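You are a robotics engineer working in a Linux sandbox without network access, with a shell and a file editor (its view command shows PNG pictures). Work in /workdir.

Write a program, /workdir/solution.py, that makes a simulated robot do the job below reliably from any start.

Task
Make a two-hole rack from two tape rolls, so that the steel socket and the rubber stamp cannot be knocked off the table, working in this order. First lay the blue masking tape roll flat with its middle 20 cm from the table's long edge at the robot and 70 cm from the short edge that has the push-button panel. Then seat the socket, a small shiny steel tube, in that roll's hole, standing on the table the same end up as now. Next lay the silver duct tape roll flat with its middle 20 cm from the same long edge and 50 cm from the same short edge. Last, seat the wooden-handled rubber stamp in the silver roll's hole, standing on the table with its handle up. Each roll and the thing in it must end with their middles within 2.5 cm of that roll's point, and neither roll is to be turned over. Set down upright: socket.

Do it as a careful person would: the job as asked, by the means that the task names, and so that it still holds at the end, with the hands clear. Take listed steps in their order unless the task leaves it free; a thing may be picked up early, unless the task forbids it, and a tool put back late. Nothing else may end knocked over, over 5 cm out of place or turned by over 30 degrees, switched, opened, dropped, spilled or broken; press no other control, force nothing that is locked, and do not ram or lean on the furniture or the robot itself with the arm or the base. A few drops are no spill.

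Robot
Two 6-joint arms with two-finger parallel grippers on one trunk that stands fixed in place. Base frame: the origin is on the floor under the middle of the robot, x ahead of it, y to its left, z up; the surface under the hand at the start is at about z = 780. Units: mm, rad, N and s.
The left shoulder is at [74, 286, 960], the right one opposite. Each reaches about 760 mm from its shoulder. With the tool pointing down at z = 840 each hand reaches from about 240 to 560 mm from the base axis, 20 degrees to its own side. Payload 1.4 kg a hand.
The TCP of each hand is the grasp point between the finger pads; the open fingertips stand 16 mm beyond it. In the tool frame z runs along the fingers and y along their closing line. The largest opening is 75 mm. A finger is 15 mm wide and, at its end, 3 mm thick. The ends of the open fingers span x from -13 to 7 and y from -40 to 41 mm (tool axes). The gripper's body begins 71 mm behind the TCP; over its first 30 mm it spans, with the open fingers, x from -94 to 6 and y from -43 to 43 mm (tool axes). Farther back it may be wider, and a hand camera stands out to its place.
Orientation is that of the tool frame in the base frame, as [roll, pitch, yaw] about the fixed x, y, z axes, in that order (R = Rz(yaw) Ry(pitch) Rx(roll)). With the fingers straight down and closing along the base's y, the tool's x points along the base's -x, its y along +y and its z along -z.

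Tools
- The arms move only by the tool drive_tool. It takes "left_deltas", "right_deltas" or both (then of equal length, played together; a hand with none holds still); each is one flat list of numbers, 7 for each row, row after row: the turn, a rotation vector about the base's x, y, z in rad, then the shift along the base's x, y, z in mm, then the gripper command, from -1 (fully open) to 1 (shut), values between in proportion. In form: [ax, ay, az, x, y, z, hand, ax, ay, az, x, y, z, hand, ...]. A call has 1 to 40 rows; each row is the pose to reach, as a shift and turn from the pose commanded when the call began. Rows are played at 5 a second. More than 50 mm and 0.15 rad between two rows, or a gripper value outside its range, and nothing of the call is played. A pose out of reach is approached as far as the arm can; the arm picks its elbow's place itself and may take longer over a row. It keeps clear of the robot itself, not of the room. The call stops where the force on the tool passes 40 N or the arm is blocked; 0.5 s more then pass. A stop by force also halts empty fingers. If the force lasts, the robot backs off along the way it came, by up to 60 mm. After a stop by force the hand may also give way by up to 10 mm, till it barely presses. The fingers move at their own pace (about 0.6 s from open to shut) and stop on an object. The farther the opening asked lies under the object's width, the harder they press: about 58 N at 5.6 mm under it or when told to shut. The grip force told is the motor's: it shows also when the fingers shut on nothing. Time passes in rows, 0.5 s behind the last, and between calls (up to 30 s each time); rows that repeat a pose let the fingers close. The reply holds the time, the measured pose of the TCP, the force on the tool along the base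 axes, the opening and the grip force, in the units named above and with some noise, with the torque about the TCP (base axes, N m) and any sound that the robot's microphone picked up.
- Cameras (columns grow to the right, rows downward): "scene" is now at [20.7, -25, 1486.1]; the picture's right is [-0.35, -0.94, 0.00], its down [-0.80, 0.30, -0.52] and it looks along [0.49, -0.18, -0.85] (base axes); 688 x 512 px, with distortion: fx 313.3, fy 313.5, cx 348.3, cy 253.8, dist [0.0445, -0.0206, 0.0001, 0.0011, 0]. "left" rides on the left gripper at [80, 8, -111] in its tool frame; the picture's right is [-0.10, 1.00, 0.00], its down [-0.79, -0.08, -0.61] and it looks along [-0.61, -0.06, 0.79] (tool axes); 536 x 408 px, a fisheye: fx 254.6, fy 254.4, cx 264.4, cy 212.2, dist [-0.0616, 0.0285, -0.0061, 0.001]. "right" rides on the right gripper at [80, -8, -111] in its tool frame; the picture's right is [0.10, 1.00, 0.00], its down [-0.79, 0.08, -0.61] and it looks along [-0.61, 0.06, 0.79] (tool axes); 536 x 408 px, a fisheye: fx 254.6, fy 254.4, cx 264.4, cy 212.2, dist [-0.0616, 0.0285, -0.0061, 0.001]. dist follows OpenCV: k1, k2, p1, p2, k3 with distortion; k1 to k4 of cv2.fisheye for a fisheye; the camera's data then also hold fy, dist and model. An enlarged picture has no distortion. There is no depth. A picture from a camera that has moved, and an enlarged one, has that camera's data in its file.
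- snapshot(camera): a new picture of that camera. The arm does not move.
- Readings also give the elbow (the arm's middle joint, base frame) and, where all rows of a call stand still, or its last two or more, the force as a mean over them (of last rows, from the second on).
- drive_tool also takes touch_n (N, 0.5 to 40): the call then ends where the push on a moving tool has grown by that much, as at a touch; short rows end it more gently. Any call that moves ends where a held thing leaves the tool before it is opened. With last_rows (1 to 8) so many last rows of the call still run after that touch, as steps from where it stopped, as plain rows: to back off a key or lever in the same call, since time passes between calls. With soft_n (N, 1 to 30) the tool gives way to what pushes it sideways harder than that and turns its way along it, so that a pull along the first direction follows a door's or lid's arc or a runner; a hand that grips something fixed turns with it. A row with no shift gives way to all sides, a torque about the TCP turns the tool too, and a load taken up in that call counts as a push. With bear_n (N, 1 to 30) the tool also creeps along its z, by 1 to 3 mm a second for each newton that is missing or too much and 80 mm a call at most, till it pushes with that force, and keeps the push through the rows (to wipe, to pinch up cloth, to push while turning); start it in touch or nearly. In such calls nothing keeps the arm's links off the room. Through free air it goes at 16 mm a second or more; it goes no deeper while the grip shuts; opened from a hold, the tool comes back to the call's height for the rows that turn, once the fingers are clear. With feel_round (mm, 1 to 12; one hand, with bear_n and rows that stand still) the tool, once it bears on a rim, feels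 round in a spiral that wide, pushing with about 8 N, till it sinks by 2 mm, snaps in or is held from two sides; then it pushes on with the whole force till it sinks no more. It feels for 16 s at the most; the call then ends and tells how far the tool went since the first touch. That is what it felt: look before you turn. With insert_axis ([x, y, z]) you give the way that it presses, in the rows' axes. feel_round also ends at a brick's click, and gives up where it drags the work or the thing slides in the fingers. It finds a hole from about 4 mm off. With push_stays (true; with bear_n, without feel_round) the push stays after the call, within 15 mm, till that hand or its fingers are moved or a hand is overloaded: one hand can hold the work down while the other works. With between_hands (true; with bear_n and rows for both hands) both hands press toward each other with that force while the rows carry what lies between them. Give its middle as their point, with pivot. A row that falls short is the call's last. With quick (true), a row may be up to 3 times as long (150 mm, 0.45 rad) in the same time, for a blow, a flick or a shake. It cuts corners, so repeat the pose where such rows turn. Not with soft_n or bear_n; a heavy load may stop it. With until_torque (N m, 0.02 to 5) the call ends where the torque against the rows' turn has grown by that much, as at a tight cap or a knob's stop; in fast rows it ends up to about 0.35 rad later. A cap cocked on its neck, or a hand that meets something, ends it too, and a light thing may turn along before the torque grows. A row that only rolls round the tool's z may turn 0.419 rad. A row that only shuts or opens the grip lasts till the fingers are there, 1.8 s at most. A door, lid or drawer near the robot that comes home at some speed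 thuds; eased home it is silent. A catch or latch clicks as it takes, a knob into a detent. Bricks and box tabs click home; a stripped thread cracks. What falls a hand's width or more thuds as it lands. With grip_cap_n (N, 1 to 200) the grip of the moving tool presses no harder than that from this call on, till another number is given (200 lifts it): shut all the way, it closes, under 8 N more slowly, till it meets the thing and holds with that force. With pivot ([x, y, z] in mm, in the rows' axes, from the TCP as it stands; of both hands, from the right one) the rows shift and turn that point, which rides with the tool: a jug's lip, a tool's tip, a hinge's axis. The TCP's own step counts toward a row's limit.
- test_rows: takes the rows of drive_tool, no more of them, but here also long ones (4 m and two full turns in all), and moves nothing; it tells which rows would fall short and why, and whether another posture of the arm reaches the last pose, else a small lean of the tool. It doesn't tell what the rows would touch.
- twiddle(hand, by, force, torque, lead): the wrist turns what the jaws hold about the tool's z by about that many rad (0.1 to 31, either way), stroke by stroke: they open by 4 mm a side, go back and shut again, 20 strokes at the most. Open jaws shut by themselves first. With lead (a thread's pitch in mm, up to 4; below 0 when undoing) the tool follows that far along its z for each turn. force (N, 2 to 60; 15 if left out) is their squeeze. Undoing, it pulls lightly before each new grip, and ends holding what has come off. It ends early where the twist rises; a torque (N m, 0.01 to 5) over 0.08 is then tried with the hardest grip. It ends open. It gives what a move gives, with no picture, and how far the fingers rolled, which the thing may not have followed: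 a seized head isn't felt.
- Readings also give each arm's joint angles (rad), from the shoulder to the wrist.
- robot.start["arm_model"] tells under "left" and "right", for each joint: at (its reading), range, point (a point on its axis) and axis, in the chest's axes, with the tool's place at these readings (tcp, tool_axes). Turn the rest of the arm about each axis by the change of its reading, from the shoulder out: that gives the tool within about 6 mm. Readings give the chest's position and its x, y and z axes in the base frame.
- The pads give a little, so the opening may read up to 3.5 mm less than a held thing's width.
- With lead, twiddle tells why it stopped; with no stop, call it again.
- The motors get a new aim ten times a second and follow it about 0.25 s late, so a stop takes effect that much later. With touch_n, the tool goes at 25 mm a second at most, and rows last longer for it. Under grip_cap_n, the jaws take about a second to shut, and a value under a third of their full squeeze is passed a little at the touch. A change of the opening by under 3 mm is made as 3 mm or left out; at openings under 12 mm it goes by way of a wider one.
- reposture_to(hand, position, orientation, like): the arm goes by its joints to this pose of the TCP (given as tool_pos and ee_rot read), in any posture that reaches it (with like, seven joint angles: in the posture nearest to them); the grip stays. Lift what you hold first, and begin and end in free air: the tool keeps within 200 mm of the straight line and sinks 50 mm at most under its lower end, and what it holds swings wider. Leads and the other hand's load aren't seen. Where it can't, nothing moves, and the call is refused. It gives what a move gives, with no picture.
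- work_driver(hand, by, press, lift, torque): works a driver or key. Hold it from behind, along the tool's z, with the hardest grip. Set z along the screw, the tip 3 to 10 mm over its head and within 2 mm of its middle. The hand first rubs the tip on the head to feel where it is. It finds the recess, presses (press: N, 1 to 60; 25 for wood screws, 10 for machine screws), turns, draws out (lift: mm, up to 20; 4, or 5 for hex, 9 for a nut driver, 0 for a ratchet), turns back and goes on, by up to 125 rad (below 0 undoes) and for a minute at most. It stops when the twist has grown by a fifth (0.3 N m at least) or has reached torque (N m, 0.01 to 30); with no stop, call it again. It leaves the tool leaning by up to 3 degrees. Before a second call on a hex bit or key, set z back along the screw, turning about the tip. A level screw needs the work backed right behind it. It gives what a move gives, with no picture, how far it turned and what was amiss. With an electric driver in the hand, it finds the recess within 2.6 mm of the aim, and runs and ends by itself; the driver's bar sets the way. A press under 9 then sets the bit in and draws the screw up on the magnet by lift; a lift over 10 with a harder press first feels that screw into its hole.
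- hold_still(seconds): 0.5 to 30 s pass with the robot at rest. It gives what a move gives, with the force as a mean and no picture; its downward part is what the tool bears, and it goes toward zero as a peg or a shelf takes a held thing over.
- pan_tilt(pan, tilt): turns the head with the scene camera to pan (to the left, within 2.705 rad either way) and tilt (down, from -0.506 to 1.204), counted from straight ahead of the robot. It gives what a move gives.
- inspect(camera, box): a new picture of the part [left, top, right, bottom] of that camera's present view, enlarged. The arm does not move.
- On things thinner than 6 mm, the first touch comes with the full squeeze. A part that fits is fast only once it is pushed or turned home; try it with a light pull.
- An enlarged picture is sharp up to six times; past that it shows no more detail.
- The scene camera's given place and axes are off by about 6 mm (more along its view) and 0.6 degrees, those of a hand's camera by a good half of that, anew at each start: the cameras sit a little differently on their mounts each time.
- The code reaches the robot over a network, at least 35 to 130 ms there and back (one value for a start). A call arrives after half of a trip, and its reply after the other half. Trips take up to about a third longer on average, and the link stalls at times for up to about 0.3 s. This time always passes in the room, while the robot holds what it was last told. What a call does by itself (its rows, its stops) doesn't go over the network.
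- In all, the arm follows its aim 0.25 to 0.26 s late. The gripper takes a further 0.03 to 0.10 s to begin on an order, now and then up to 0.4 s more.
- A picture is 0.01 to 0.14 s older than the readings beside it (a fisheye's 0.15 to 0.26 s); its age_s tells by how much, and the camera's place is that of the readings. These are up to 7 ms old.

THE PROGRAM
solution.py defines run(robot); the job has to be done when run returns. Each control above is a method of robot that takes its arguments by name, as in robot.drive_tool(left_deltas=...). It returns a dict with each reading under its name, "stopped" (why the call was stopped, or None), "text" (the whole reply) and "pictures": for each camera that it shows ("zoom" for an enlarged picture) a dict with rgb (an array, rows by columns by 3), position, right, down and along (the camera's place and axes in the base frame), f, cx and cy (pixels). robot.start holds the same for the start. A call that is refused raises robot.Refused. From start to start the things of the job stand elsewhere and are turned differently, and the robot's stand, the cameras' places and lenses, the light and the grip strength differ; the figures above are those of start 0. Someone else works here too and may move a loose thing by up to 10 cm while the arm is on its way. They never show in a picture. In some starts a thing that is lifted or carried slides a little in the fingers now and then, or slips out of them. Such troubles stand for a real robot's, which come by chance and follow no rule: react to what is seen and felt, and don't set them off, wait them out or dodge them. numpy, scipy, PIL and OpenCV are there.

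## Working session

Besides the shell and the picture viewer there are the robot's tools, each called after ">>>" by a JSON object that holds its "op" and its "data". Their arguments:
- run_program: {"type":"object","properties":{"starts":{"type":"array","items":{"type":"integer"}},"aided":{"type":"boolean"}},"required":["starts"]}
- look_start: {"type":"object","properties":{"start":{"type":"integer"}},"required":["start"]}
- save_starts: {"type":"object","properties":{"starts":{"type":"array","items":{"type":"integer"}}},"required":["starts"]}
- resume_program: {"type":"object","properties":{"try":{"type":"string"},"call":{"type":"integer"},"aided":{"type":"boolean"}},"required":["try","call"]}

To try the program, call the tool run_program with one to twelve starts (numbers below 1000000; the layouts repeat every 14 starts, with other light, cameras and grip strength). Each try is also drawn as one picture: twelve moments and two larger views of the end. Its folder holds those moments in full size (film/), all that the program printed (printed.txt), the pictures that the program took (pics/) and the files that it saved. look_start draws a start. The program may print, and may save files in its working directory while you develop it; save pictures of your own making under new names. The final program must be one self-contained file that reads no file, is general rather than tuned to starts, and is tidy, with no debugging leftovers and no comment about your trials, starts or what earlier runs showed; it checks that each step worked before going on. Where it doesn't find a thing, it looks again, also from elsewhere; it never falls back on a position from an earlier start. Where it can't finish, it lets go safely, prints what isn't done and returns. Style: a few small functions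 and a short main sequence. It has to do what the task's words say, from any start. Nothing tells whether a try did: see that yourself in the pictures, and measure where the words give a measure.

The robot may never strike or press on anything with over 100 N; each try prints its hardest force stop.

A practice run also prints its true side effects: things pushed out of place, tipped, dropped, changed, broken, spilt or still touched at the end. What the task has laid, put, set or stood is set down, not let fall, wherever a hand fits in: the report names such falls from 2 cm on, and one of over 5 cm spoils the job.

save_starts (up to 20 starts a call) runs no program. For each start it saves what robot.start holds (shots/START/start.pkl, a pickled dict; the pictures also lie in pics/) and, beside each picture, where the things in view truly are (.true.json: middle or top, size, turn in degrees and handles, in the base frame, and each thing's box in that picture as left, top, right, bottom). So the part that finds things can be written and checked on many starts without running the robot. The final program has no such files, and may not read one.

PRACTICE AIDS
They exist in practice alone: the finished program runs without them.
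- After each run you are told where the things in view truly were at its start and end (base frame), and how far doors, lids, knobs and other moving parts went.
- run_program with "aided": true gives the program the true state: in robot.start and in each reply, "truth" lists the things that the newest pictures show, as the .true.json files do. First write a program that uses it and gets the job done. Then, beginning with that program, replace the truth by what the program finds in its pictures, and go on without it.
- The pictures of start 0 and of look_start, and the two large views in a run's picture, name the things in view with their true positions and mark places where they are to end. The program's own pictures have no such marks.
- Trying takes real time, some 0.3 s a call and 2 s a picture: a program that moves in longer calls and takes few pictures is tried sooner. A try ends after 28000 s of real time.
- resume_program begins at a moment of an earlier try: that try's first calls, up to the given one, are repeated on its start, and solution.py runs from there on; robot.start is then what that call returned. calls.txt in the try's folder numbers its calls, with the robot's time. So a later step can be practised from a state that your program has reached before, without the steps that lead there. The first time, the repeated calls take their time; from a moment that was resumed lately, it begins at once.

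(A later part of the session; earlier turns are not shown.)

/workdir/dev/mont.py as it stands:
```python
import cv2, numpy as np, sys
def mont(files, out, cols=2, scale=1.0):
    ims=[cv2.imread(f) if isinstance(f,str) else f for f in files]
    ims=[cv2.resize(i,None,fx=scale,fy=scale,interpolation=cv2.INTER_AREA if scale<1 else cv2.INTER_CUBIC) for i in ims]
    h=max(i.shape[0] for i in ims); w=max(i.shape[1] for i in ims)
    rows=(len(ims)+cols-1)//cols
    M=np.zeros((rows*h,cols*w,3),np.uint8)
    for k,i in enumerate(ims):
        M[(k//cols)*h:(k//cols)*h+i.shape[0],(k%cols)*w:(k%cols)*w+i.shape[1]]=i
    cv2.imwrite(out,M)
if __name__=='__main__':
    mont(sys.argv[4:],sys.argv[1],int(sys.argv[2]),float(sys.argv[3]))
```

View /workdir/runs/011_start17/film.png

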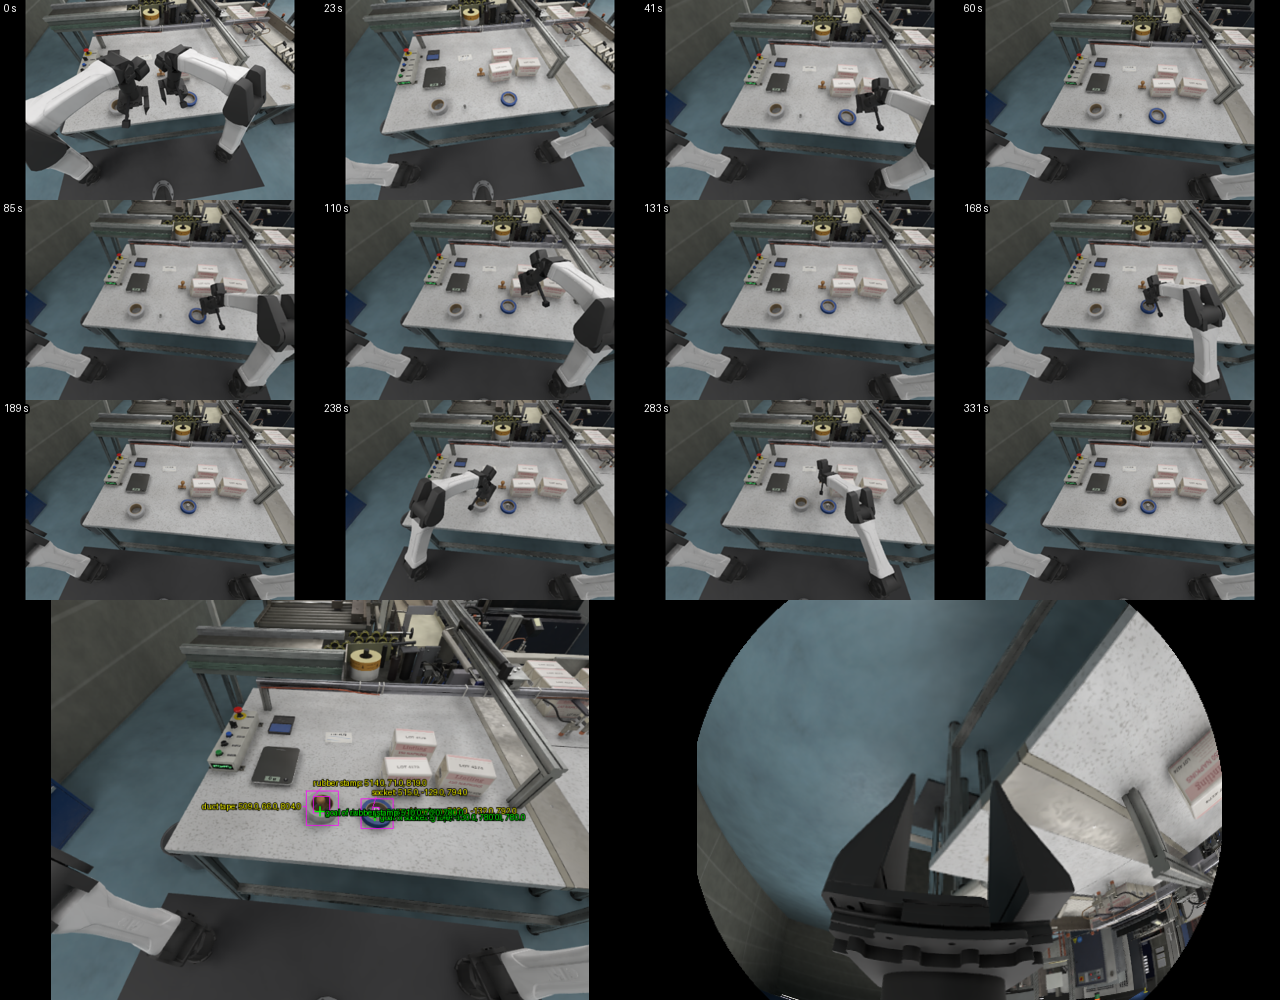

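```bash
cd /workdir && cat dev/clean.py
```

```text
"""Makes a two-hole rack from two tape rolls and seats the socket and the stamp in it.

The head camera gives a top-down map of the table. Each hand picture is matched against the
speckles of that map, which tells where the hand truly is. Units: mm and rad.
"""
from collections import namedtuple
from contextlib import suppress
from itertools import product

import cv2
import numpy as np
from numpy.linalg import inv, norm
from scipy import ndimage, stats
from scipy.optimize import least_squares
from scipy.spatial.transform import Rotation

TABLE = 780.0
UP = np.array([0.0, 0.0, 1.0])
MAP_X, MAP_Y = (150, 1000), (-600, 720)

Thing = namedtuple("Thing", "name radius height grip_height grip_width")
BLUE = Thing("blue masking tape roll", 56, 25, 21, 18)
SILVER = Thing("silver duct tape roll", 57.5, 48, 34, 19.5)
SOCKET = Thing("socket", 9.2, 28, 22, 18)
STAMP = Thing("rubber stamp", 33, 78, 61, 31)
HOLE, CORE = 38, 41  # inner and outer radius of a roll's card core
STAMP_BALLS = np.array([*product((-26, 26), (-9.5, 9.5), (5.5, 14), [4.7]),  # x, y, z, radius: the stamp's hull
                        (0, 0, 59, 16.3), (0, 0, 73.5, 3)])
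FROM_EDGES = {BLUE: (200, 700), SILVER: (200, 500)}  # from the long edge and from the panel's edge
SEATS = {SOCKET: BLUE, STAMP: SILVER}
ORDER = (BLUE, SOCKET, SILVER, STAMP)

Scene = namedtuple("Scene", "top places points boxes")


class Trouble(Exception):
    """A step did not go as it should."""


# ---------------------------------------------------------------- poses and pictures

def pose(position=(0, 0, 0), rotation=np.eye(3)):
    matrix = np.eye(4)
    matrix[:3, :3], matrix[:3, 3] = rotation, position
    return matrix


def turned(vector):
    return Rotation.from_rotvec(vector).as_matrix()


def nudged(frame, shift=(0, 0, 0), turn=(0, 0, 0)):
    """The frame, shifted and turned about its own origin, both in base axes."""
    return pose(frame[:3, 3] + shift, turned(turn) @ frame[:3, :3])


def between(start, end):
    """The shift and the turn that nudge one frame onto another."""
    return np.array([end[:3, 3] - start[:3, 3], Rotation.from_matrix(end[:3, :3] @ start[:3, :3].T).as_rotvec()])


def apply(frame, points):
    return points @ frame[:3, :3].T + frame[:3, 3]


def plane(xs, ys, height=0.0):
    """A grid of points, 1 mm apart, at a height over the table."""
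    x, y = np.mgrid[xs[0]:xs[1], ys[0]:ys[1]]
    return np.dstack([x, y, np.full(x.shape, TABLE + height)])


def compass(count):
    """Level unit vectors all round."""
    angles = np.arange(count) * 2 * np.pi / count
    return np.c_[np.cos(angles), np.sin(angles), 0 * angles]


class View:
    """A picture together with its camera."""

    def __init__(self, picture):
        axes = np.array([picture[key] for key in ("right", "down", "along")], float).T
        self.pose = pose(picture["position"], Rotation.from_matrix(axes).as_matrix())
        self.rgb = picture["rgb"].astype(np.float32)
        self.size = np.array(self.rgb.shape[1::-1])
        self.focal = np.array([picture["f"], picture.get("fy", picture["f"])])
        self.centre = np.array([picture["cx"], picture["cy"]])
        self.fisheye = [*picture["dist"][::-1], 1] if picture.get("model") == "fisheye" else None

    def project(self, points):
        local = apply(inv(self.pose), points)
        side = np.maximum(norm(local[..., :2], axis=-1, keepdims=True), 1e-9)
        angle = np.minimum(np.arctan2(side, local[..., 2:]), 1.5)
        radius = angle * np.polyval(self.fisheye, angle ** 2) if self.fisheye else np.tan(angle)
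        return local[..., :2] / side * radius * self.focal + self.centre

    def rays(self, pixels):
        flat = (pixels - self.centre) / self.focal
        radius = np.maximum(norm(flat, axis=-1, keepdims=True), 1e-9)
        angle = np.arctan(radius)
        for _ in range(6 if self.fisheye else 0):
            angle = radius / np.polyval(self.fisheye, angle ** 2)
        local = np.concatenate([flat / radius * np.sin(angle), np.cos(angle)], -1)
        return local @ self.pose[:3, :3].T

    def on_plane(self, pixels, height=0.0):
        rays, eye = self.rays(pixels), self.pose[:3, 3]
        return eye + rays * (TABLE + height - eye[2]) / np.minimum(rays[..., 2:], -1e-3)

    def sample(self, points):
        """The colours seen at a grid of points; black outside the picture."""
        return cv2.remap(self.rgb, self.project(points).astype(np.float32), None, cv2.INTER_LINEAR)

    def balance(self, table_colours):
        """Scales the colours so that the bare table reads 1, 1, 1."""
        colours = table_colours.reshape(-1, 3)
        light = colours.sum(1)
        self.rgb /= np.median(colours[light >= np.median(light)], 0) + 1e-3


def chroma(rgb):
    """How much redder than green, and how much greener than blue, each pixel is."""
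    red, green, blue = np.log(np.moveaxis(rgb, -1, 0) + 0.02)
    return red - green, green - blue


def map_table(robot):
    """Joins enlarged head pictures into one view from straight above, about 1 mm a pixel."""
    head = View(robot.snapshot(camera="scene")["pictures"]["scene"])
    grid, total, weights = plane(MAP_X, MAP_Y), 0, 1e-6
    for xs, ys in product([(220, 530), (500, 1000)], [(-600, -140), (-180, 280), (240, 720)]):
        corners = head.project(np.array([[x, y, TABLE] for x in xs for y in ys]))
        low = np.clip(corners.min(0), 0, head.size - 60)
        box = np.r_[low, np.clip(corners.max(0), low + 60, head.size)].astype(int).tolist()
        tile = View(robot.inspect(camera="scene", box=box)["pictures"]["zoom"])
        pixels = tile.project(grid)
        weight = np.clip(np.minimum(pixels, tile.size - 1 - pixels).min(-1, keepdims=True) - 2, 0, 60)
        total, weights = total + tile.sample(grid) * weight, weights + weight
    x, y, z = head.pose[:3, 3]
    view = View(dict(rgb=total / weights, position=(x, y, z), right=(0, 1, 0), down=(1, 0, 0), along=-UP,
                     f=z - TABLE, cx=y - MAP_Y[0], cy=x - MAP_X[0]))
    view.balance(view.sample(plane((380, 580), (-350, 450))))
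    return view


def speckles(rgb):
    grey = np.log(rgb.mean(2) + 0.1 * np.percentile(rgb[::4, ::4], 90) + 1e-6).astype(np.float32)
    return np.clip(cv2.GaussianBlur(grey, (0, 0), 1) - cv2.GaussianBlur(grey, (0, 0), 4), -0.06, 0.06)


def summit(score):
    """Row and column of the highest score, between pixels; None if it lies on the border."""
    row, column = np.unravel_index(score.argmax(), score.shape)
    if not (0 < row < score.shape[0] - 1 and 0 < column < score.shape[1] - 1):
        return None
    before, at, after = np.array([score[row - 1:row + 2, column], score[row, column - 1:column + 2]]).T
    return (row, column) + (before - after) / (2 * (before - 2 * at + after) - 1e-9)


def match_patches(view, top, search, half=16):
    """Pairs of pixels: where a patch of the table is seen, and where the map expects it."""
    ground = view.on_plane(np.dstack(np.meshgrid(*map(np.arange, view.size))))
    seen, expected = speckles(view.rgb), speckles(top.sample(ground))
    eye, grey = view.pose[:3, 3], view.rgb.mean(2)
    usable = norm(ground - eye, axis=2) < 6 * (eye[2] - TABLE)
    usable &= ndimage.uniform_filter(1.0 * (grey < 0.3 * np.percentile(grey, 90)), 2 * half) < 0.05
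    pairs = []
    for u, v in product(*(range(half + 3, n - half - 3, half) for n in view.size)):
        if not usable[v, u]:
            continue
        left, upper = max(0, u - half - search), max(0, v - half - search)
        score = cv2.matchTemplate(expected[upper:v + half + search, left:u + half + search],
                                  seen[v - half:v + half, u - half:u + half], cv2.TM_CCOEFF_NORMED)
        peak = summit(score)
        if score.max() > 0.45 and peak is not None:
            pairs.append([(u, v), peak[::-1] + (left + half, upper + half)])
    return np.reshape(pairs, (-1, 2, 2)).transpose(1, 0, 2)


def register(view, top):
    """Corrects a hand picture's pose and colours by the table in it. Tells whether that worked."""
    guess, change = view.pose, np.zeros(6)

    def misses(change):
        view.pose = nudged(guess, change[:3], change[3:] / 200)
        return view.project(ground) - seen

    for search in (55, 10, 3):
        seen, expected = match_patches(view, top, search)
        if len(seen) < 20:
            return False
        if search > 10:  # keep the largest group of patches that are displaced alike
            apart = lambda points: norm(points[:, None] - points, axis=2)
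            alike = apart(seen - expected) < 4 + 0.08 * apart(seen)
            group = alike[alike.sum(1).argmax()]
            seen, expected = seen[group], expected[group]
        ground = view.on_plane(expected)
        change = least_squares(lambda c: np.r_[misses(c).ravel(), 0.02 * c], change, loss="cauchy",
                               f_scale=3 if search > 10 else 1).x
        good = norm(misses(change), axis=1) < 1.2
    if good.sum() < max(20, 0.5 * len(good)):
        return False
    view.balance(view.sample(ground[None, good]))
    return True


# ---------------------------------------------------------------- finding things

def edge_line(band):
    """Slope and offset of the line where the rows of a band of the map step up to the table."""
    band = cv2.GaussianBlur(band[..., 0], (0, 0), 1)
    bright = band > 0.75 * np.percentile(band, 85, axis=1, keepdims=True)
    steps = ndimage.binary_opening(bright, np.ones((1, 12))).argmax(1)
    rough = stats.siegelslopes(steps)[:2]
    return least_squares(lambda line: np.polyval(line, np.arange(len(steps))) - steps, rough, loss="cauchy").x


def roll_points(top):
    """Each roll's point, measured from the table's two edges."""
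    slope, front = edge_line(top.sample(plane((MAP_X[0], 600), (-400, 450))).transpose(1, 0, 2))
    front += MAP_X[0] + 400 * slope  # the long edge: x = front + slope * y
    first = int(front + 500 * slope) + 20
    lean, side = edge_line(top.sample(plane((first, first + 260), (300, MAP_Y[1])))[:, ::-1])
    side = MAP_Y[1] - 1 - side + lean * first  # the panel's edge: y = side - lean * x
    if abs(slope - lean) > 0.05:
        raise Trouble("the table's edges are not seen square to each other")
    return {roll: np.r_[np.linalg.solve([[1, -slope], [lean, 1]], [front + ahead, side - aside]), TABLE]
            for roll, (ahead, aside) in FROM_EDGES.items()}


def find_boxes(top):
    """Upright cylinders (x, y, top, radius) that cover the napkin boxes, found by their pink print."""
    grid = plane(MAP_X, MAP_Y)
    rgb = cv2.GaussianBlur(top.sample(grid), (0, 0), 1)
    warm, yellow = chroma(rgb)
    pink = ndimage.binary_opening((warm > 0.07) & (np.abs(yellow) < 0.6 * warm) & (rgb.mean(2) > 0.4), np.ones((4, 15)))
    covered = ndimage.maximum_filter1d(pink, 99, axis=0, origin=49)
    return np.array([[x, y, TABLE + 115, 10] for x, y, _ in grid[::12, ::12][covered[::12, ::12]]]).reshape(-1, 4)


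def search_grid(near, height, margin):
    """The points to search at a height: round a place, or else all over the table."""
    if near is None:
        return plane((200, 820), (-560, 560), height)
    x, y = near[:2].astype(int)
    return plane((x - margin, x + margin), (y - margin, y + margin), height)


def ring_mean(image, inner, outer, spin=0):
    """The mean of the image on a ring round each pixel, weighted by cos and sin of spin times the angle."""
    x, y = np.mgrid[-int(outer) - 1:int(outer) + 2, -int(outer) - 1:int(outer) + 2]
    ring = np.clip(np.minimum(np.hypot(x, y) - inner, outer - np.hypot(x, y)) + 0.5, 0, 1)
    kernel = ring / ring.sum() * np.exp(1j * spin * np.arctan2(y, x))
    filtered = lambda part, weights: cv2.filter2D(part.astype(np.float32), -1, weights.astype(np.float32))
    return filtered(image.real, kernel.real) + (filtered(image.imag, kernel.imag) if spin else 0)


def best_foot(score, grid, least):
    peak = summit(score)
    return None if peak is None or score.max() < least else np.r_[grid[0, 0, :2] + peak, TABLE]


def core_circle(view, roll, foot):
    """The foot and the radius that fit the outer edge of a roll's core best."""
    outward, radii = compass(90), np.arange(CORE - 6, CORE + 6, 0.1)
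    rgb = view.sample(foot + roll.height * UP + outward[:, None] * radii[:, None])
    edge = radii[ndimage.gaussian_filter1d(rgb[..., 2] - rgb[..., 0], 8, axis=1, order=1, mode="nearest").argmax(1)]
    x, y, radius = least_squares(lambda c: outward[:, :2] @ c[:2] + c[2] - edge, [0, 0, CORE], loss="cauchy",
                                 f_scale=0.4).x
    return foot + (x, y, 0), radius


def find_roll(view, roll, near=None):
    """A roll that lies flat, found by the brown ring of its core and the tape's colour round it."""
    grid = search_grid(near, roll.height, 90)
    yellow = chroma(view.sample(grid))[1]
    card = np.clip(yellow / 0.15, 0, 1)
    score = ring_mean(card, CORE - 3.5, CORE - 1) - ring_mean(card, CORE + 1, CORE + 4)
    blue = ring_mean(yellow < -0.25, CORE + 3, roll.radius - 3) > 0.3
    foot = best_foot(score * (blue == (roll is BLUE)), grid, 0.45)
    return None if foot is None else pose(core_circle(view, roll, foot)[0])


def find_socket(view, near=None):
    """The standing socket, found by the round edges of its upper rim and the dark hole in it."""
    grid = search_grid(near, SOCKET.height, 30)
    rgb = view.sample(grid)
    grey = cv2.GaussianBlur(np.log(rgb.mean(2) + 0.1), (0, 0), 0.7)
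    dx, dy = np.gradient(grey)
    slope = dx + 1j * dy
    score = ring_mean(slope ** 2 / (np.abs(slope) ** 2 + 0.03 ** 2), 6, 10, spin=2)
    if near is None:  # only bare table, which is pale and speckled, may lie round it
        score *= np.clip((ring_mean(grey, 12, 18) - ring_mean(grey, -1, 5.5)) / 0.25, 0, 1)
        clutter = (np.hypot(*chroma(cv2.GaussianBlur(rgb, (0, 0), 2))) > 0.05) | (rgb.mean(2) < 0.55)
        grain = ndimage.uniform_filter(np.abs(speckles(rgb)), 9)
        score *= np.clip(1 - 2 * ring_mean(clutter | (grain < 0.45 * np.median(grain[~clutter])), 11, 28), 0, 1)
    foot = best_foot(score, grid, 0.33 if near is None else 0.42)
    return None if foot is None else pose(foot)


def is_wood(rgb):
    warm, yellow = chroma(cv2.GaussianBlur(rgb, (0, 0), 1.2))
    return ndimage.binary_opening((warm - yellow / 2 > 0.045) & (warm > 0.12) & (yellow > 0.1), np.ones((3, 3)))


def wood_rays(view, near):
    """The rays that see the largest wooden patch, of all or of those near a point."""
    wood = is_wood(view.rgb)
    patches, pixels = ndimage.label(wood)[0][wood], np.argwhere(wood)[:, ::-1]
    rays, counted = view.rays(pixels), chroma(view.rgb)[1][wood] > 0.25
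    if near is not None:
        counted &= norm(np.cross(rays, near - view.pose[:3, 3]), axis=1) < 40
    sizes = np.bincount(patches, counted, 1)
    return rays[patches == sizes.argmax()] if sizes.max() > 100 else None


def hull_planes(rays):
    """Outward normals of planes through the eye that touch a bundle of rays all round."""
< truncated lines 320-465 >
...], 0])
        return self.inverse(nudged(tool, spare * outward / norm(outward)), seed, 0.1)[1] < 1

    def drive(self, rows):
        reply = self.robot.drive_tool(**{f"{self.side}_deltas": [
            float(value) for shift, turn in rows for value in (*turn, *shift, self.command)]})
        self.read(reply)
        if reply["stopped"]:
            self.lean = np.zeros(6)
            raise Trouble(f"the {self.side} arm was stopped: {reply['stopped']}")

    def steps(self, start, end, pace):
        """Joint angles from start to end, close enough together for one row each."""
        shift, turn = norm(between(self.forward(start)[0], self.forward(end)[0]), axis=1)
        if shift <= pace and turn <= 0.1:
            return [end]
        return self.steps(start, (start + end) / 2, pace) + self.steps((start + end) / 2, end, pace)

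    def aim(self, joints):
        """The pose to command for these joint angles, with each joint led by its friction."""
        reach = norm((self.forward(joints)[0][:3, 3] - self.points[0])[:2])
        return self.forward(joints + self.lean * (3.5, 0.022 * reach, 4.5, 2.5, 4.5, 4.5) / 1000)[0]

    def follow(self, targets, pace=28):
        """Moves the tool through the poses, or as near to them as it reaches."""
        path, self.parked = [self.joints], False
        for target in targets:
            path += self.steps(path[-1], self.inverse(nudged(target, *-self.error), path[-1])[0], pace)
        for first in range(0, len(path) - 1, 39):
            origin, rows = self.aim(path[first]), []
            for before, joints in zip(path[first:first + 39], path[first + 1:]):
                self.lean = np.where(np.abs(joints - before) > 0.0015, np.sign(joints - before), self.lean)
                rows.append(between(origin, self.aim(joints)))
            self.drive(rows + rows[-1:])

    def settle(self, target):
        """Moves the tool to a pose, and again while it is off."""
        for _ in range(4):
            self.follow([target], pace=20)
            miss = norm(between(self.tool, target) * [[1], [80]])
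            if miss < 2.5:
                break
        if miss > 12:
            raise Trouble(f"the {self.side} hand does not get to its place")

    def grip(self, opening):
        self.command = 1 - 2 * min(opening, 75) / 75
        self.drive([np.zeros((2, 3))] * 2)

    def hover(self, x, y, height, tilt):
        """Takes the hand to a place high over the table, with y counted towards its own side."""
        self.follow([self.facing(np.array([x, y * self.outward, TABLE + height]), tilt)])

    def park(self):
        """Takes the hand up and out to the side, clear of the head camera's view."""
        if not self.parked:
            self.error = np.zeros((2, 3))
            self.hover(380, 300, 240, 0.3)
            self.hover(150, 590, 240, 0.2)
            self.parked = True

    def calibrate(self):
        """Finds where the hand camera sits, from the open fingertips seen against changing ground."""
        views, tools = [], []
        self.grip(75)
        for x in (330, 390):
            self.hover(x, 280, 220, 0.1)
            views.append(View(self.robot.inspect(camera=self.side, box=[170, 130, 366, 250])["pictures"]["zoom"]))
            tools.append(self.reading)
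        self.mount = nudged(self.mount, -fingertip_offset(views, tools))

    def look(self, top):
        """Takes a hand picture and learns from it where the tool truly is. Later pictures may show too little table."""
        view = View(self.robot.snapshot(camera=self.side)["pictures"][self.side])
        view.balance(view.rgb[20:130, 150:-150])
        view.pose = self.tool @ self.mount
        if register(view, top):
            self.error = between(self.reading, view.pose @ inv(self.mount))
        elif not self.error.any():
            raise Trouble(f"the {self.side} hand camera does not recognise the table")
        view.pose = self.tool @ self.mount
        return view


# ---------------------------------------------------------------- planning

def footprint(thing, foot):
    """Upright cylinders (x, y, top, radius) that cover a thing."""
    if thing in SEATS:
        return np.array([[*foot[:2], TABLE + thing.height, thing.radius]])
    wall = foot + thing.height * UP + compass(20) * (HOLE + thing.radius) / 2
    return np.c_[wall, np.full(len(wall), 10)]


def obstacles(scene, thing):
    others = [footprint(other, place[:3, 3]) for other, place in scene.places.items()
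              if other is not thing and place is not None]
    return np.vstack([scene.boxes, *others])


def hand_parts(tool, opening):
    """Upright cylinders (x, y, bottom, radius) that cover the hand; the fingertips come first."""
    half = opening / 2
    balls = np.array([(-3, side * (half + out), z, radius) for out, z, radius in ((3, 6, 10), (6, -30, 15), (12, -80, 22))
                      for side in (-1, 1)] + [(80, 0, -111, 20), (45, 0, -135, 25), (-55, 0, -95, 42), (0, 0, -180, 45)])
    return np.c_[apply(tool, balls[:, :3]) - balls[:, 3:] * UP, balls[:, 3]]


def gaps(parts, things):
    """For each standing thing the smallest gap, sideways or upward, to the moving parts."""
    sideways = norm(parts[:, None, :2] - things[:, :2], axis=2) - parts[:, None, 3] - things[:, 3]
    return np.maximum(sideways, parts[:, None, 2] - things[:, 2]).min(0)


def backed_off(tool, share=1.0):
    """The tool on its way to or from a grasp."""
    return nudged(tool, share * (32 * UP - 45 * tool[:3, 2]))


def grasp_pose(arm, thing, foot, tilt, swing, side):
    """The tool round a thing. A roll is taken by its wall on the given side, with the fingers' ends at its middle."""
    tool = arm.facing(foot + thing.grip_height * UP, tilt, swing)
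    across = tool[:3, 1]
    return nudged(tool, across * side * (HOLE + thing.radius) / 2 - abs(side) * 12 * np.tan(tilt) * np.cross(across, UP))


def rating(arm, tool, opening, things):
    """How good a grasp pose is: room round the hand counts, and reach to spare."""
    way = [hand_parts(backed_off(tool, share), opening) for share in (0, 0.5, 1)]
    room = min(gaps(np.vstack(way), things).min(initial=25), way[0][4:, 2].min() - TABLE)
    for spare in (20, 5):
        if arm.reaches(tool, spare) and arm.reaches(nudged(tool, 70 * UP), spare):
            return room + spare / 2
    return -np.inf


def plan(arms, scene, thing, goal):
    """The best arm, and its poses for taking a thing and for setting it down at the goal."""
    things, options = obstacles(scene, thing), []
    for arm, tilt, side in product(arms, np.radians([15, 25, 35, 45, 52, 58, 64]), (0,) if thing in SEATS else (-1, 1)):
        ends = []
        for foot in (scene.places[thing][:3, 3], goal):
            tools = {swing: grasp_pose(arm, thing, foot, tilt, swing, side) for swing in (0, -0.25, 0.25, -0.5, 0.5)}
            ends.append(max(((rating(arm, tool, thing.grip_width + 26, things) - 8 * abs(swing), tool)
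                             for swing, tool in tools.items()), key=lambda end: end[0]))
        (first, taking), (second, setting) = ends
        options.append((min(first, second) + 0.2 * (first + second) - 12 * abs(tilt - 0.4), arm, taking, setting))
    score, *best = max(options, key=lambda option: option[0])
    if not np.isfinite(score):
        raise Trouble(f"the {thing.name} is out of reach")
    return best


def standing(tool, held, foot):
    """The tool's pose, turned as little as can be, that stands what it holds upright at a foot."""
    thing = tool @ held
    axis = np.cross(thing[:3, 2], UP)
    turn = axis / (norm(axis) + 1e-9) * np.arctan2(norm(axis), thing[2, 2])
    return pose(foot, turned(turn) @ thing[:3, :3]) @ inv(held)


# ---------------------------------------------------------------- handling

def check_hold(arm, thing):
    if not 0.5 * thing.grip_width < arm.width < thing.grip_width + 8:
        raise Trouble(f"the fingers do not hold the {thing.name}")


def refind(view, thing, foot):
    place = find(view, thing, foot)
    if place is None or norm(place[:3, 3] - foot) > 12:
        raise Trouble(f"the {thing.name} is no longer where it was")
    return place


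def take(arm, scene, thing, grasp):
    """Grips a thing. Returns its pose in the tool's frame."""
    mapped = scene.places[thing][:3, 3]
    arm.grip(thing.grip_width + 30)
    arm.follow([backed_off(grasp, 2.6), backed_off(grasp, 1.2)])
    for share in (0.5, 0):
        place = refind(arm.look(scene.top), thing, mapped)
        arm.settle(backed_off(nudged(grasp, place[:3, 3] - mapped), share))
    arm.grip(0)
    check_hold(arm, thing)
    return inv(arm.tool) @ place


def carry(arm, scene, thing, held, setting):
    """Lifts the thing just clear of all that is on its way and brings it over its goal."""
    start = nudged(arm.tool, (TABLE - (arm.tool @ held)[2, 3]) * UP)
    way, things = between(start, setting), obstacles(scene, thing)
    path = [nudged(start, *(share * way)) for share in np.linspace(0, 1, int(norm(way[0]) / 25) + 2)]
    parts = [np.r_[hand_parts(tool, thing.grip_width), footprint(thing, (tool @ held)[:3, 3]) - (0, 0, thing.height, 0)]
             for tool in path]
    room = lambda parts, lift: gaps(np.vstack(parts) + (0, 0, lift, 0), things)
    wanted = np.clip(room([parts[0], parts[-1]], 75) - 3, 0, 20)  # less where a tall thing stands close to either end
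    lift = next((lift for lift in range(30, 140, 5) if (room(parts, lift) >= wanted).all()), 140)
    arm.settle(nudged(start, lift * UP))
    arm.follow([nudged(tool, lift * UP) for tool in path[1:]])
    check_hold(arm, thing)


def lower(arm, target):
    """Sinks towards a pose, and a little past it, until the hand no longer follows. Returns its height over it."""
    behind = 0
    while behind < 7 and arm.tool[2, 3] > target[2, 3] - 12:
        height = arm.tool[2, 3]
        arm.follow([nudged(target, (height - 5 - target[2, 3]) * UP)])
        behind = max(0, behind + 4 - (height - arm.tool[2, 3]))
    height = arm.tool[2, 3] - target[2, 3]
    arm.drive([(behind * UP, np.zeros(3))])
    return height


def set_down(arm, scene, thing, held, setting, roll=None):
    """Stands the held thing at its goal. Where it meets a roll's rim, it is lifted and aimed anew."""
    goal = foot = (setting @ held)[:3, 3]
    for aside in ((0, 0, 0), (0, 0, 0), *(3 * compass(4))):
        for _ in range(2 if thing is STAMP else 1):
            view = arm.look(scene.top)
            if thing is STAMP:
                held = inv(arm.tool) @ find_held_stamp(view, arm.tool @ held)
            if roll:
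                foot = refind(view, roll, goal)[:3, 3]
            target = standing(setting, held, foot + aside)
            arm.settle(nudged(target, (12 + (roll.height if roll else 0)) * UP))
        height = lower(arm, target)
        check_hold(arm, thing)
        if height < 17:
            return
        arm.follow([nudged(arm.tool, 18 * UP)])
    raise Trouble(f"the {thing.name} does not come down on the table")


def let_go(arm):
    """Opens the fingers, backs away and parks the arm."""
    with suppress(Trouble):
        arm.grip(max(arm.width, 20) + 16)
    tool = arm.tool
    for target in (nudged(tool, 15 * UP), nudged(backed_off(tool), 15 * UP), backed_off(tool, 2.6)):
        with suppress(Trouble):
            arm.follow([target])
    arm.park()


def move(arms, scene, thing, goal, roll=None):
    """Takes a thing to a goal, which may be a roll's hole. If that fails, the thing is put back."""
    arm, taking, setting = plan(arms, scene, thing, goal)
    try:
        held = take(arm, scene, thing, taking)
        try:
            setting = standing(setting, held, goal)
            carry(arm, scene, thing, held, setting)
            set_down(arm, scene, thing, held, setting, roll)
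        except Trouble:
            check_hold(arm, thing)
            setting = standing(taking, held, scene.places[thing][:3, 3])
            carry(arm, scene, thing, held, setting)
            set_down(arm, scene, thing, held, setting)
            raise
    finally:
        let_go(arm)


# ---------------------------------------------------------------- the job

def search(arms, top, thing):
    """Looks for a thing with the hand cameras, from places all over the table."""
    for arm in arms:
        for x, y in ((320, 370), (480, 370), (480, 200), (430, 60), (320, 120)):
            arm.hover(x, y, 175, 0.3)
            place = find(arm.look(top), thing)
            if place is not None:
                break
        arm.park()
        if place is not None:
            return place
    raise Trouble(f"the {thing.name} is nowhere to be seen")


def is_done(scene, thing):
    """Whether a thing stands at its point. An empty roll is held to a closer limit, as more is to go in it."""
    roll = SEATS.get(thing, thing)
    off = {other: np.inf if place is None else norm(place[:3, 3] - scene.points[roll])
           for other, place in scene.places.items()}
    filled = any(off[other] < 20 for other in SEATS if SEATS[other] is roll)
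    return off[thing] < (20 if filled else 10)


def free_spot(scene, thing):
    """The nearest place on the bare strip along the long edge where a thing is out of the way."""
    things = np.vstack([obstacles(scene, thing), *(footprint(roll, point) for roll, point in scene.points.items())])
    spots = [scene.points[BLUE] + (-115, y, 0) for y in range(-220, 520, 20)]
    return max(spots, key=lambda spot: gaps(np.array([[*spot, thing.radius]]), things).min(initial=40)
               - 0.03 * norm(spot - scene.places[thing][:3, 3]))


def do_step(arms, scene, thing):
    """Lays or seats a thing, or first clears away what stands in the way of that."""
    if scene.places[thing] is None:
        scene.places[thing] = search(arms, scene.top, thing)
    roll = SEATS.get(thing)
    goal = scene.places[roll][:3, 3] if roll else scene.points[thing]
    for other, place in scene.places.items():
        if other not in (thing, roll) and place is not None:
            in_it = not roll and norm((place - scene.places[thing])[:3, 3]) < HOLE
            if in_it or norm(place[:3, 3] - goal) < (roll or thing).radius + other.radius - 5:
                return move(arms, scene, other, free_spot(scene, other))
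    move(arms, scene, thing, goal, roll)


def run(robot):
    arms, undone = [Arm(robot, side) for side in ("left", "right")], ORDER
    for arm in arms:
        arm.calibrate()
        arm.park()
    for rounds_left in range(14, -1, -1):
        try:
            for arm in arms:
                arm.park()
            scene = survey(robot)
            undone = [thing for thing in ORDER if not is_done(scene, thing)]
            if not undone or not rounds_left:
                break
            do_step(arms, scene, undone[0])
        except (Trouble, robot.Refused) as trouble:
            print(trouble)
    print("Not in place: " + ", ".join(thing.name for thing in undone) if undone else "The rack is complete.")
```

```bash
cd /workdir && cat dev/debug.py dev/make.sh dev/ed.py dev/kk.py && ls runs | head -100
```

```text
# ================================================================ development only
import pickle as _pickle, time as _time, traceback as _tb
np.set_printoptions(precision=1, suppress=True, linewidth=200)
_NAMES = {BLUE: 'masking tape', SILVER: 'duct tape', SOCKET: 'socket', STAMP: 'rubber stamp'}
_S = dict(truth={}, n=0, time=0, log=[], calls=0)
def _note(*a):
    with open('notes.txt', 'a') as f: print(f"[{_S['calls']} t={_S['time']:.0f}]", *a, file=f)
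def _truth(thing):
    t = _S['truth'].get(_NAMES[thing])
    return '' if t is None else f"true {t['centre']} tilt {t.get('tilt')} yaw {t.get('yaw')} z {t.get('foot_top_z')}"
def _fmt(m):
    if m is None: return 'None'
    return f"{m[:3,3]} tilt {np.degrees(np.arccos(np.clip(abs(m[2,2]),0,1))):.1f} head {np.degrees(np.arctan2(-m[0,1],m[1,1])):.0f}"
class _Robot:
    def __init__(s, r): s._r = r; s.start = r.start; s.Refused = r.Refused
    def __getattr__(s, name):
        def call(**k):
            r = getattr(s._r, name)(**k); _S['calls'] += 1
            _S['time'] = r.get('time', _S['time'])
            for t in r.get('truth') or []: _S['truth'][t['name']] = t
            if r.get('stopped') or 'sound' in r.get('text', '') or 'heard' in r.get('text', ''):
                _note('STOP/SOUND', name, r.get('stopped'), [l for l in r['text'].split('\n') if not l.startswith(('left_', 'right_', 'chest', 'head', 'time'))])
            _S['last'] = r
            return r
        return call
def _wrap(owner, name, after):
    f = owner[name] if isinstance(owner, dict) else getattr(owner, name)
    def g(*a, **k):
        t = _time.process_time(); r = f(*a, **k); after(r, _time.process_time() - t, *a, **k); return r
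    owner.__setitem__(name, g) if isinstance(owner, dict) else setattr(owner, name, g)
def _keep(kind, **k):
    _S['n'] += 1; _pickle.dump(dict(k, truth=dict(_S['truth'])), open(f"k{_S['n']:02d}_{kind}.pkl", 'wb')); return f"k{_S['n']:02d}"
def _pack(v):
    d = dict(v.__dict__); d['rgb'] = np.clip(d['rgb'] * 150, 0, 255).astype(np.uint8); return d
def _after_survey(r, dt, *a, **k):
    _note('SURVEY', _keep('survey', view=_pack(r.top), places={t.name: p for t, p in r.places.items()}, points=r.points and list(r.points.values()), boxes=r.boxes), f'{dt:.1f}s', 'points', r.points and [p[:2] for p in r.points.values()], 'eye', r.top.pose[:3, 3])
    for t, p in r.places.items(): _note('   ', t.name, _fmt(p), _truth(t))
def _after_look(r, dt, arm, *a):
    _note('look', _keep('look', view=_pack(r), tool=arm.tool, width=arm.width), arm.side, _fmt(arm.tool), 'error', arm.error[0], np.degrees(arm.error[1]), 'w', arm.width, f'{dt:.1f}s')
def _after_follow(r, dt, arm, targets, **k):
    e = between(targets[-1], arm.tool)
    _note('  follow', arm.side, len(targets), _fmt(arm.tool), 'off', e[0], np.degrees(e[1]), 'F', _S['last'][arm.side + '_contact_force'], 'w', arm.width, _truth(_S['thing']) if arm.command > 0.9 else '')
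def _after_find(r, dt, view, thing, near=None):
    if view.fisheye: _note('  find', thing.name, _fmt(r), 'near', near, _truth(thing), f'{dt:.1f}s')
_G = globals()
_wrap(_G, 'survey', _after_survey); _wrap(Arm, 'look', _after_look); _wrap(Arm, 'follow', _after_follow); _wrap(_G, 'find', _after_find)
_wrap(Arm, 'grip', lambda r, dt, arm, o: _note('  grip', o, arm.width, _S['last'][arm.side + '_grip_force'], _fmt(arm.tool)))
_wrap(_G, 'fingertip_offset', lambda r, dt, *a: _note('tips', r))
_wrap(_G, 'plan', lambda r, dt, arms, scene, thing, *a: _S.update(thing=thing) or _note('PLAN', thing.name, r[0].side, _fmt(r[1]), '->', _fmt(r[2]), f'{dt:.1f}s'))
_wrap(_G, 'take', lambda r, dt, arm, scene, thing, *a: _note('TAKEN', thing.name, r[:3, 3], r[:3, 2] * 100))
_wrap(_G, 'lower', lambda r, dt, *a, **k: _note('LOWERED', r))
_wrap(_G, 'fit_stamp', lambda r, dt, view, outline, guess, free: free[2] and _note('  fit', f'{r[0]:.2f}', _fmt(r[1]), 'guess', _fmt(guess), _truth(STAMP)))
_print = print
def print(*a, **k):
    _print(*a, **k)
    if 'file' not in k: _note('PRINT', *a)
_run = run
def run(robot):
    try: _run(_Robot(robot))
    except Exception: print(_tb.format_exc()[-1200:])
cd /workdir; cat dev/clean.py dev/debug.py > solution.py; python3 -c "import solution"
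import re
class Ed:
    def __init__(s,f='/workdir/dev/clean.py'): s.f=f; s.s=open(f).read()
    def rep(s,a,b):
        assert s.s.count(a)==1,(s.s.count(a),a); s.s=s.s.replace(a,b)
    def fn(s,name,new):
        m=re.search(r'^def '+name+r'\(.*?\n(?=\n\n\S|\Z)',s.s,re.S|re.M)
        s.s=s.s[:m.start()]+(new.strip('\n')+'\n' if new else '')+s.s[m.end()+(0 if new else 2):]
    def meth(s,name,new):
        m=re.search(r'^    def '+name+r'\(.*?\n(?=\n    (def|@)|\n\n\S|\Z)',s.s,re.S|re.M)
        s.s=s.s[:m.start()]+new.strip('\n')+'\n'+s.s[m.end():]
    def save(s): open(s.f,'w').write(s.s)
import sys,time,pickle,glob; sys.path.insert(0,'/workdir/dev')
import clean
from clean import *
from mont import mont
np.set_printoptions(precision=1,suppress=True,linewidth=220)
NAMES={BLUE:'masking tape',SILVER:'duct tape',SOCKET:'socket',STAMP:'rubber stamp'}
def K(run,k=None):
    f=run if k is None else glob.glob(f'/workdir/runs/{run}*/k{k:02d}_*.pkl')[0]
    d=pickle.load(open(f,'rb')); v=View.__new__(View); v.__dict__.update(d['view']); v.rgb=v.rgb.astype(np.float32)/150; d['view']=v; return d
def bgr(rgb,k=1):
    im=np.ascontiguousarray(np.clip(rgb[...,::-1]*170,0,255).astype(np.uint8))
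    return cv2.resize(im,None,fx=k,fy=k,interpolation=cv2.INTER_CUBIC) if k!=1 else im
def heat(a,lo,hi,k=1):
    return cv2.resize(cv2.applyColorMap(np.clip((a-lo)*255/(hi-lo),0,255).astype(np.uint8),cv2.COLORMAP_JET),None,fx=k,fy=k)
002_start1
003_start0
004_start10
004_start13
004_start2
004_start5
005_start4
005_start6
006_start14
006_start15
006_start16
006_start17
006_start18
006_start19
006_start20
006_start21
006_start22
006_start23
006_start24
006_start25
007_start0
008_start1
008_start2
008_start3
008_start5
009_start3
010_start0
010_start1
010_start10
010_start11
010_start12
010_start13
010_start3
010_start4
010_start6
010_start7
010_start8
010_start9
011_start14
011_start15
011_start16
011_start17
011_start18
011_start19
011_start20
011_start21
011_start22
011_start23
011_start24
011_start25
```

```bash
cd /workdir && sed -n 315,470p dev/clean.py
```

```text
def hull_planes(rays):
    """Outward normals of planes through the eye that touch a bundle of rays all round."""
    axes = np.linalg.svd(rays.mean(0)[None])[2]
    ahead, around = axes[0] * np.sign(axes[0] @ rays[0]), compass(36)[:, :2] @ axes[1:]
    normals = around - (around @ rays.T / (rays @ ahead)).max(1)[:, None] * ahead
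    return normals / norm(normals, axis=1, keepdims=True)


def fit_stamp(view, normals, guess, free):
    """Moves the stamp's model until it touches the planes. free weighs the knob's three shifts and turns."""
    knob = pose(STAMP.grip_height * UP)
    placed = lambda change: nudged(guess @ knob, change[:3] * free[:3], change[3:] * free[3:] / 40) @ inv(knob)
    misses = lambda change: (normals @ (apply(placed(change), STAMP_BALLS[:, :3]) - view.pose[:3, 3]).T
                             + STAMP_BALLS[:, 3]).max(1)
    change = np.zeros(6)
    for scale in (5, 0.6):
        change = least_squares(lambda c: np.r_[scale * np.arcsinh(misses(c) / scale), 0.03 * c], change).x
    return np.mean(1 / (1 + (misses(change) / 1.5) ** 2)), placed(change)


def find_stamp(view, near=None):
    """The standing stamp, found by the outline of its wood."""
    rays = wood_rays(view, None if near is None else near + 40 * UP)
    if rays is None:
        return None
    eye, ray = view.pose[:3, 3], rays.mean(0)
    foot = eye + ray * (TABLE + 35 - eye[2]) / ray[2] - 35 * UP if near is None else near
    share, place = max((fit_stamp(view, hull_planes(rays), pose(foot, turned(yaw * UP)), np.array([1, 1, 0, 0, 0, 1]))
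                        for yaw in np.arange(6) * np.pi / 6), key=lambda fit: fit[0])
    return place if share > 0.4 else None


def find_held_stamp(view, guess):
    """The stamp in the fingers, found by the outline of its base; the knob's top lies in their shade."""
    rays = wood_rays(view, apply(guess, 40 * UP))
    if rays is None:
        return guess
    normals = hull_planes(rays)
    share, place = fit_stamp(view, normals[normals @ guess[:3, 2] < 0.3], guess, np.array([0.1, 0.1, 0.15, 0.2, 0.2, 0.5]))
    return place if share > 0.6 else guess


def find_seated_stamp(view, roll_foot):
    """The stamp that stands in a roll, found by its knob, which alone rises into the light."""
    grid = search_grid(roll_foot, STAMP.height - 12, 45)
    rgb = view.sample(grid)
    lit = is_wood(rgb) & (rgb[..., 0] > 0.42)
    foot = best_foot(ring_mean(lit, -1, 14) - ring_mean(lit, 17, 21), grid, 0.45)
    return pose(foot) if foot is not None and norm(foot - roll_foot) < 14 else None


def find(view, thing, near=None):
    """The pose of the middle of a thing's foot, or None."""
    if thing is STAMP:
        return find_stamp(view, near)
    return find_socket(view, near) if thing is SOCKET else find_roll(view, thing, near)


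def survey(robot):
    """Maps the table and finds the things on it."""
    robot.pan_tilt(pan=0.1, tilt=0.92)
    top = map_table(robot)
    silver = find_roll(top, SILVER)
    if silver is not None:  # the core's known size corrects the camera's height, and so the map's scale
        rim = TABLE + SILVER.height
        top.pose[2, 3] = rim + (top.pose[2, 3] - rim) * CORE / core_circle(top, SILVER, silver[:3, 3])[1]
    places = {roll: find(top, roll) for roll in FROM_EDGES}
    for thing, roll in SEATS.items():
        finder = find_socket if thing is SOCKET else find_seated_stamp
        seated = None if places[roll] is None else finder(top, places[roll][:3, 3])
        places[thing] = find(top, thing) if seated is None else seated
    return Scene(top, places, roll_points(top), find_boxes(top))


# ---------------------------------------------------------------- the arms

def fingertip_offset(views, tools):
    """How far the open fingertips are seen from their proper place, in tool axes."""
    light = np.max([view.rgb.max(2) / np.percentile(view.rgb.max(2), 80) for view in views], 0)
    patches = ndimage.label(light < 0.4)[0]
    tips = []
    for side in (patches[-90:-30, 20:60], patches[-90:-30, -60:-20]):
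        pixels = np.argwhere(patches == np.bincount(side.ravel(), side.ravel() > 0).argmax())[:, ::-1]
        tips.append(pixels[pixels[:, 1] < pixels[:, 1].min() + 6].mean(0))
    rays = views[0].rays(np.array(tips)) @ tools[0][:3, :3]
    rays /= rays[:, 2:]
    tips = apply(inv(tools[0]), views[0].pose[:3, 3]) + rays * 77.5 / (abs(rays[0, 1] - rays[1, 1]) + 1e-6)
    offset = tips.mean(0) - (6.3, 0, 14)
    return offset if norm(offset) < 9 and abs(tips[0, 0] - tips[1, 0]) < 3 else np.zeros(3)


class Arm:
    """One arm. Its poses are true ones: the readings, corrected by its last hand picture."""

    def __init__(self, robot, side):
        self.robot, self.side = robot, side
        model = robot.start["arm_model"][side]
        self.live = np.any(model["axis"], axis=1)
        self.zero, self.limits, self.axes, self.points = (
            np.array(model[key], float)[self.live] for key in ("at", "range", "axis", "point"))
        self.points += robot.start["chest position"]
        self.rest = pose(np.add(model["tcp"], robot.start["chest position"]),
                         Rotation.from_matrix(np.transpose(model["tool_axes"])).as_matrix())
        self.outward = np.sign(self.points[0, 1])
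        self.error, self.lean, self.command, self.parked = np.zeros((2, 3)), np.zeros(6), -1, False
        self.read(robot.start)
        self.mount = inv(self.reading) @ View(robot.start["pictures"][side]).pose

    def read(self, reply):
        value = lambda name: reply[f"{self.side}_{name}"]
        self.reading = pose(value("tool_pos"), Rotation.from_euler("xyz", value("ee_rot")).as_matrix())
        self.joints = self.inverse(self.reading, np.array(value("joint angles"))[self.live])[0]
        self.width = value("grip_width")

    @property
    def tool(self):
        return nudged(self.reading, *self.error)

    def forward(self, joints):
        """The tool's pose at these joint angles, and its Jacobian (turns count 200 mm a rad)."""
        link, axes, points = np.eye(4), [], []
        for axis, point, turn in zip(self.axes, self.points, turned(self.axes * (joints - self.zero)[:, None])):
            axes.append(link[:3, :3] @ axis)
            points.append(apply(link, point))
            link = link @ pose(point - turn @ point, turn)
        tool = link @ self.rest
        return tool, np.c_[np.cross(axes, tool[:3, 3] - points), 200 * np.array(axes)].T

    def inverse(self, target, joints, margin=0.0):
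        """The joint angles for a pose, sought from the given ones, and by how much they miss it."""
        for _ in range(30):
            tool, jacobian = self.forward(joints)
            miss = (between(tool, target) * [[1], [200]]).ravel()
            if norm(miss) < 0.05:
                break
            step = np.linalg.solve(jacobian.T @ jacobian + 25 * np.eye(6), jacobian.T @ miss)
            joints = np.clip(joints + step / max(1, np.abs(step).max() / 0.4), *(self.limits + (margin, -margin)).T)
        return joints, norm(miss)

    def facing(self, point, tilt, swing=0.0):
        """The tool at a point, its fingers tilted from straight down away from the shoulder."""
        x, y, _ = point - self.points[0]
        return pose(point, turned((np.arctan2(y, x) + swing) * UP) @ turned((0, np.pi - tilt, 0)))

    def reaches(self, tool, spare):
        """Whether the arm reaches a pose with its joints off their stops and some length to spare."""
        outward = tool[:3, 3] - self.points[1]
        seed = np.array([np.arctan2(outward[1], outward[0]), *self.zero[1:5], 0])
        return self.inverse(nudged(tool, spare * outward / norm(outward)), seed, 0.1)[1] < 1

    def drive(self, rows):
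        reply = self.robot.drive_tool(**{f"{self.side}_deltas": [
            float(value) for shift, turn in rows for value in (*turn, *shift, self.command)]})
        self.read(reply)
```

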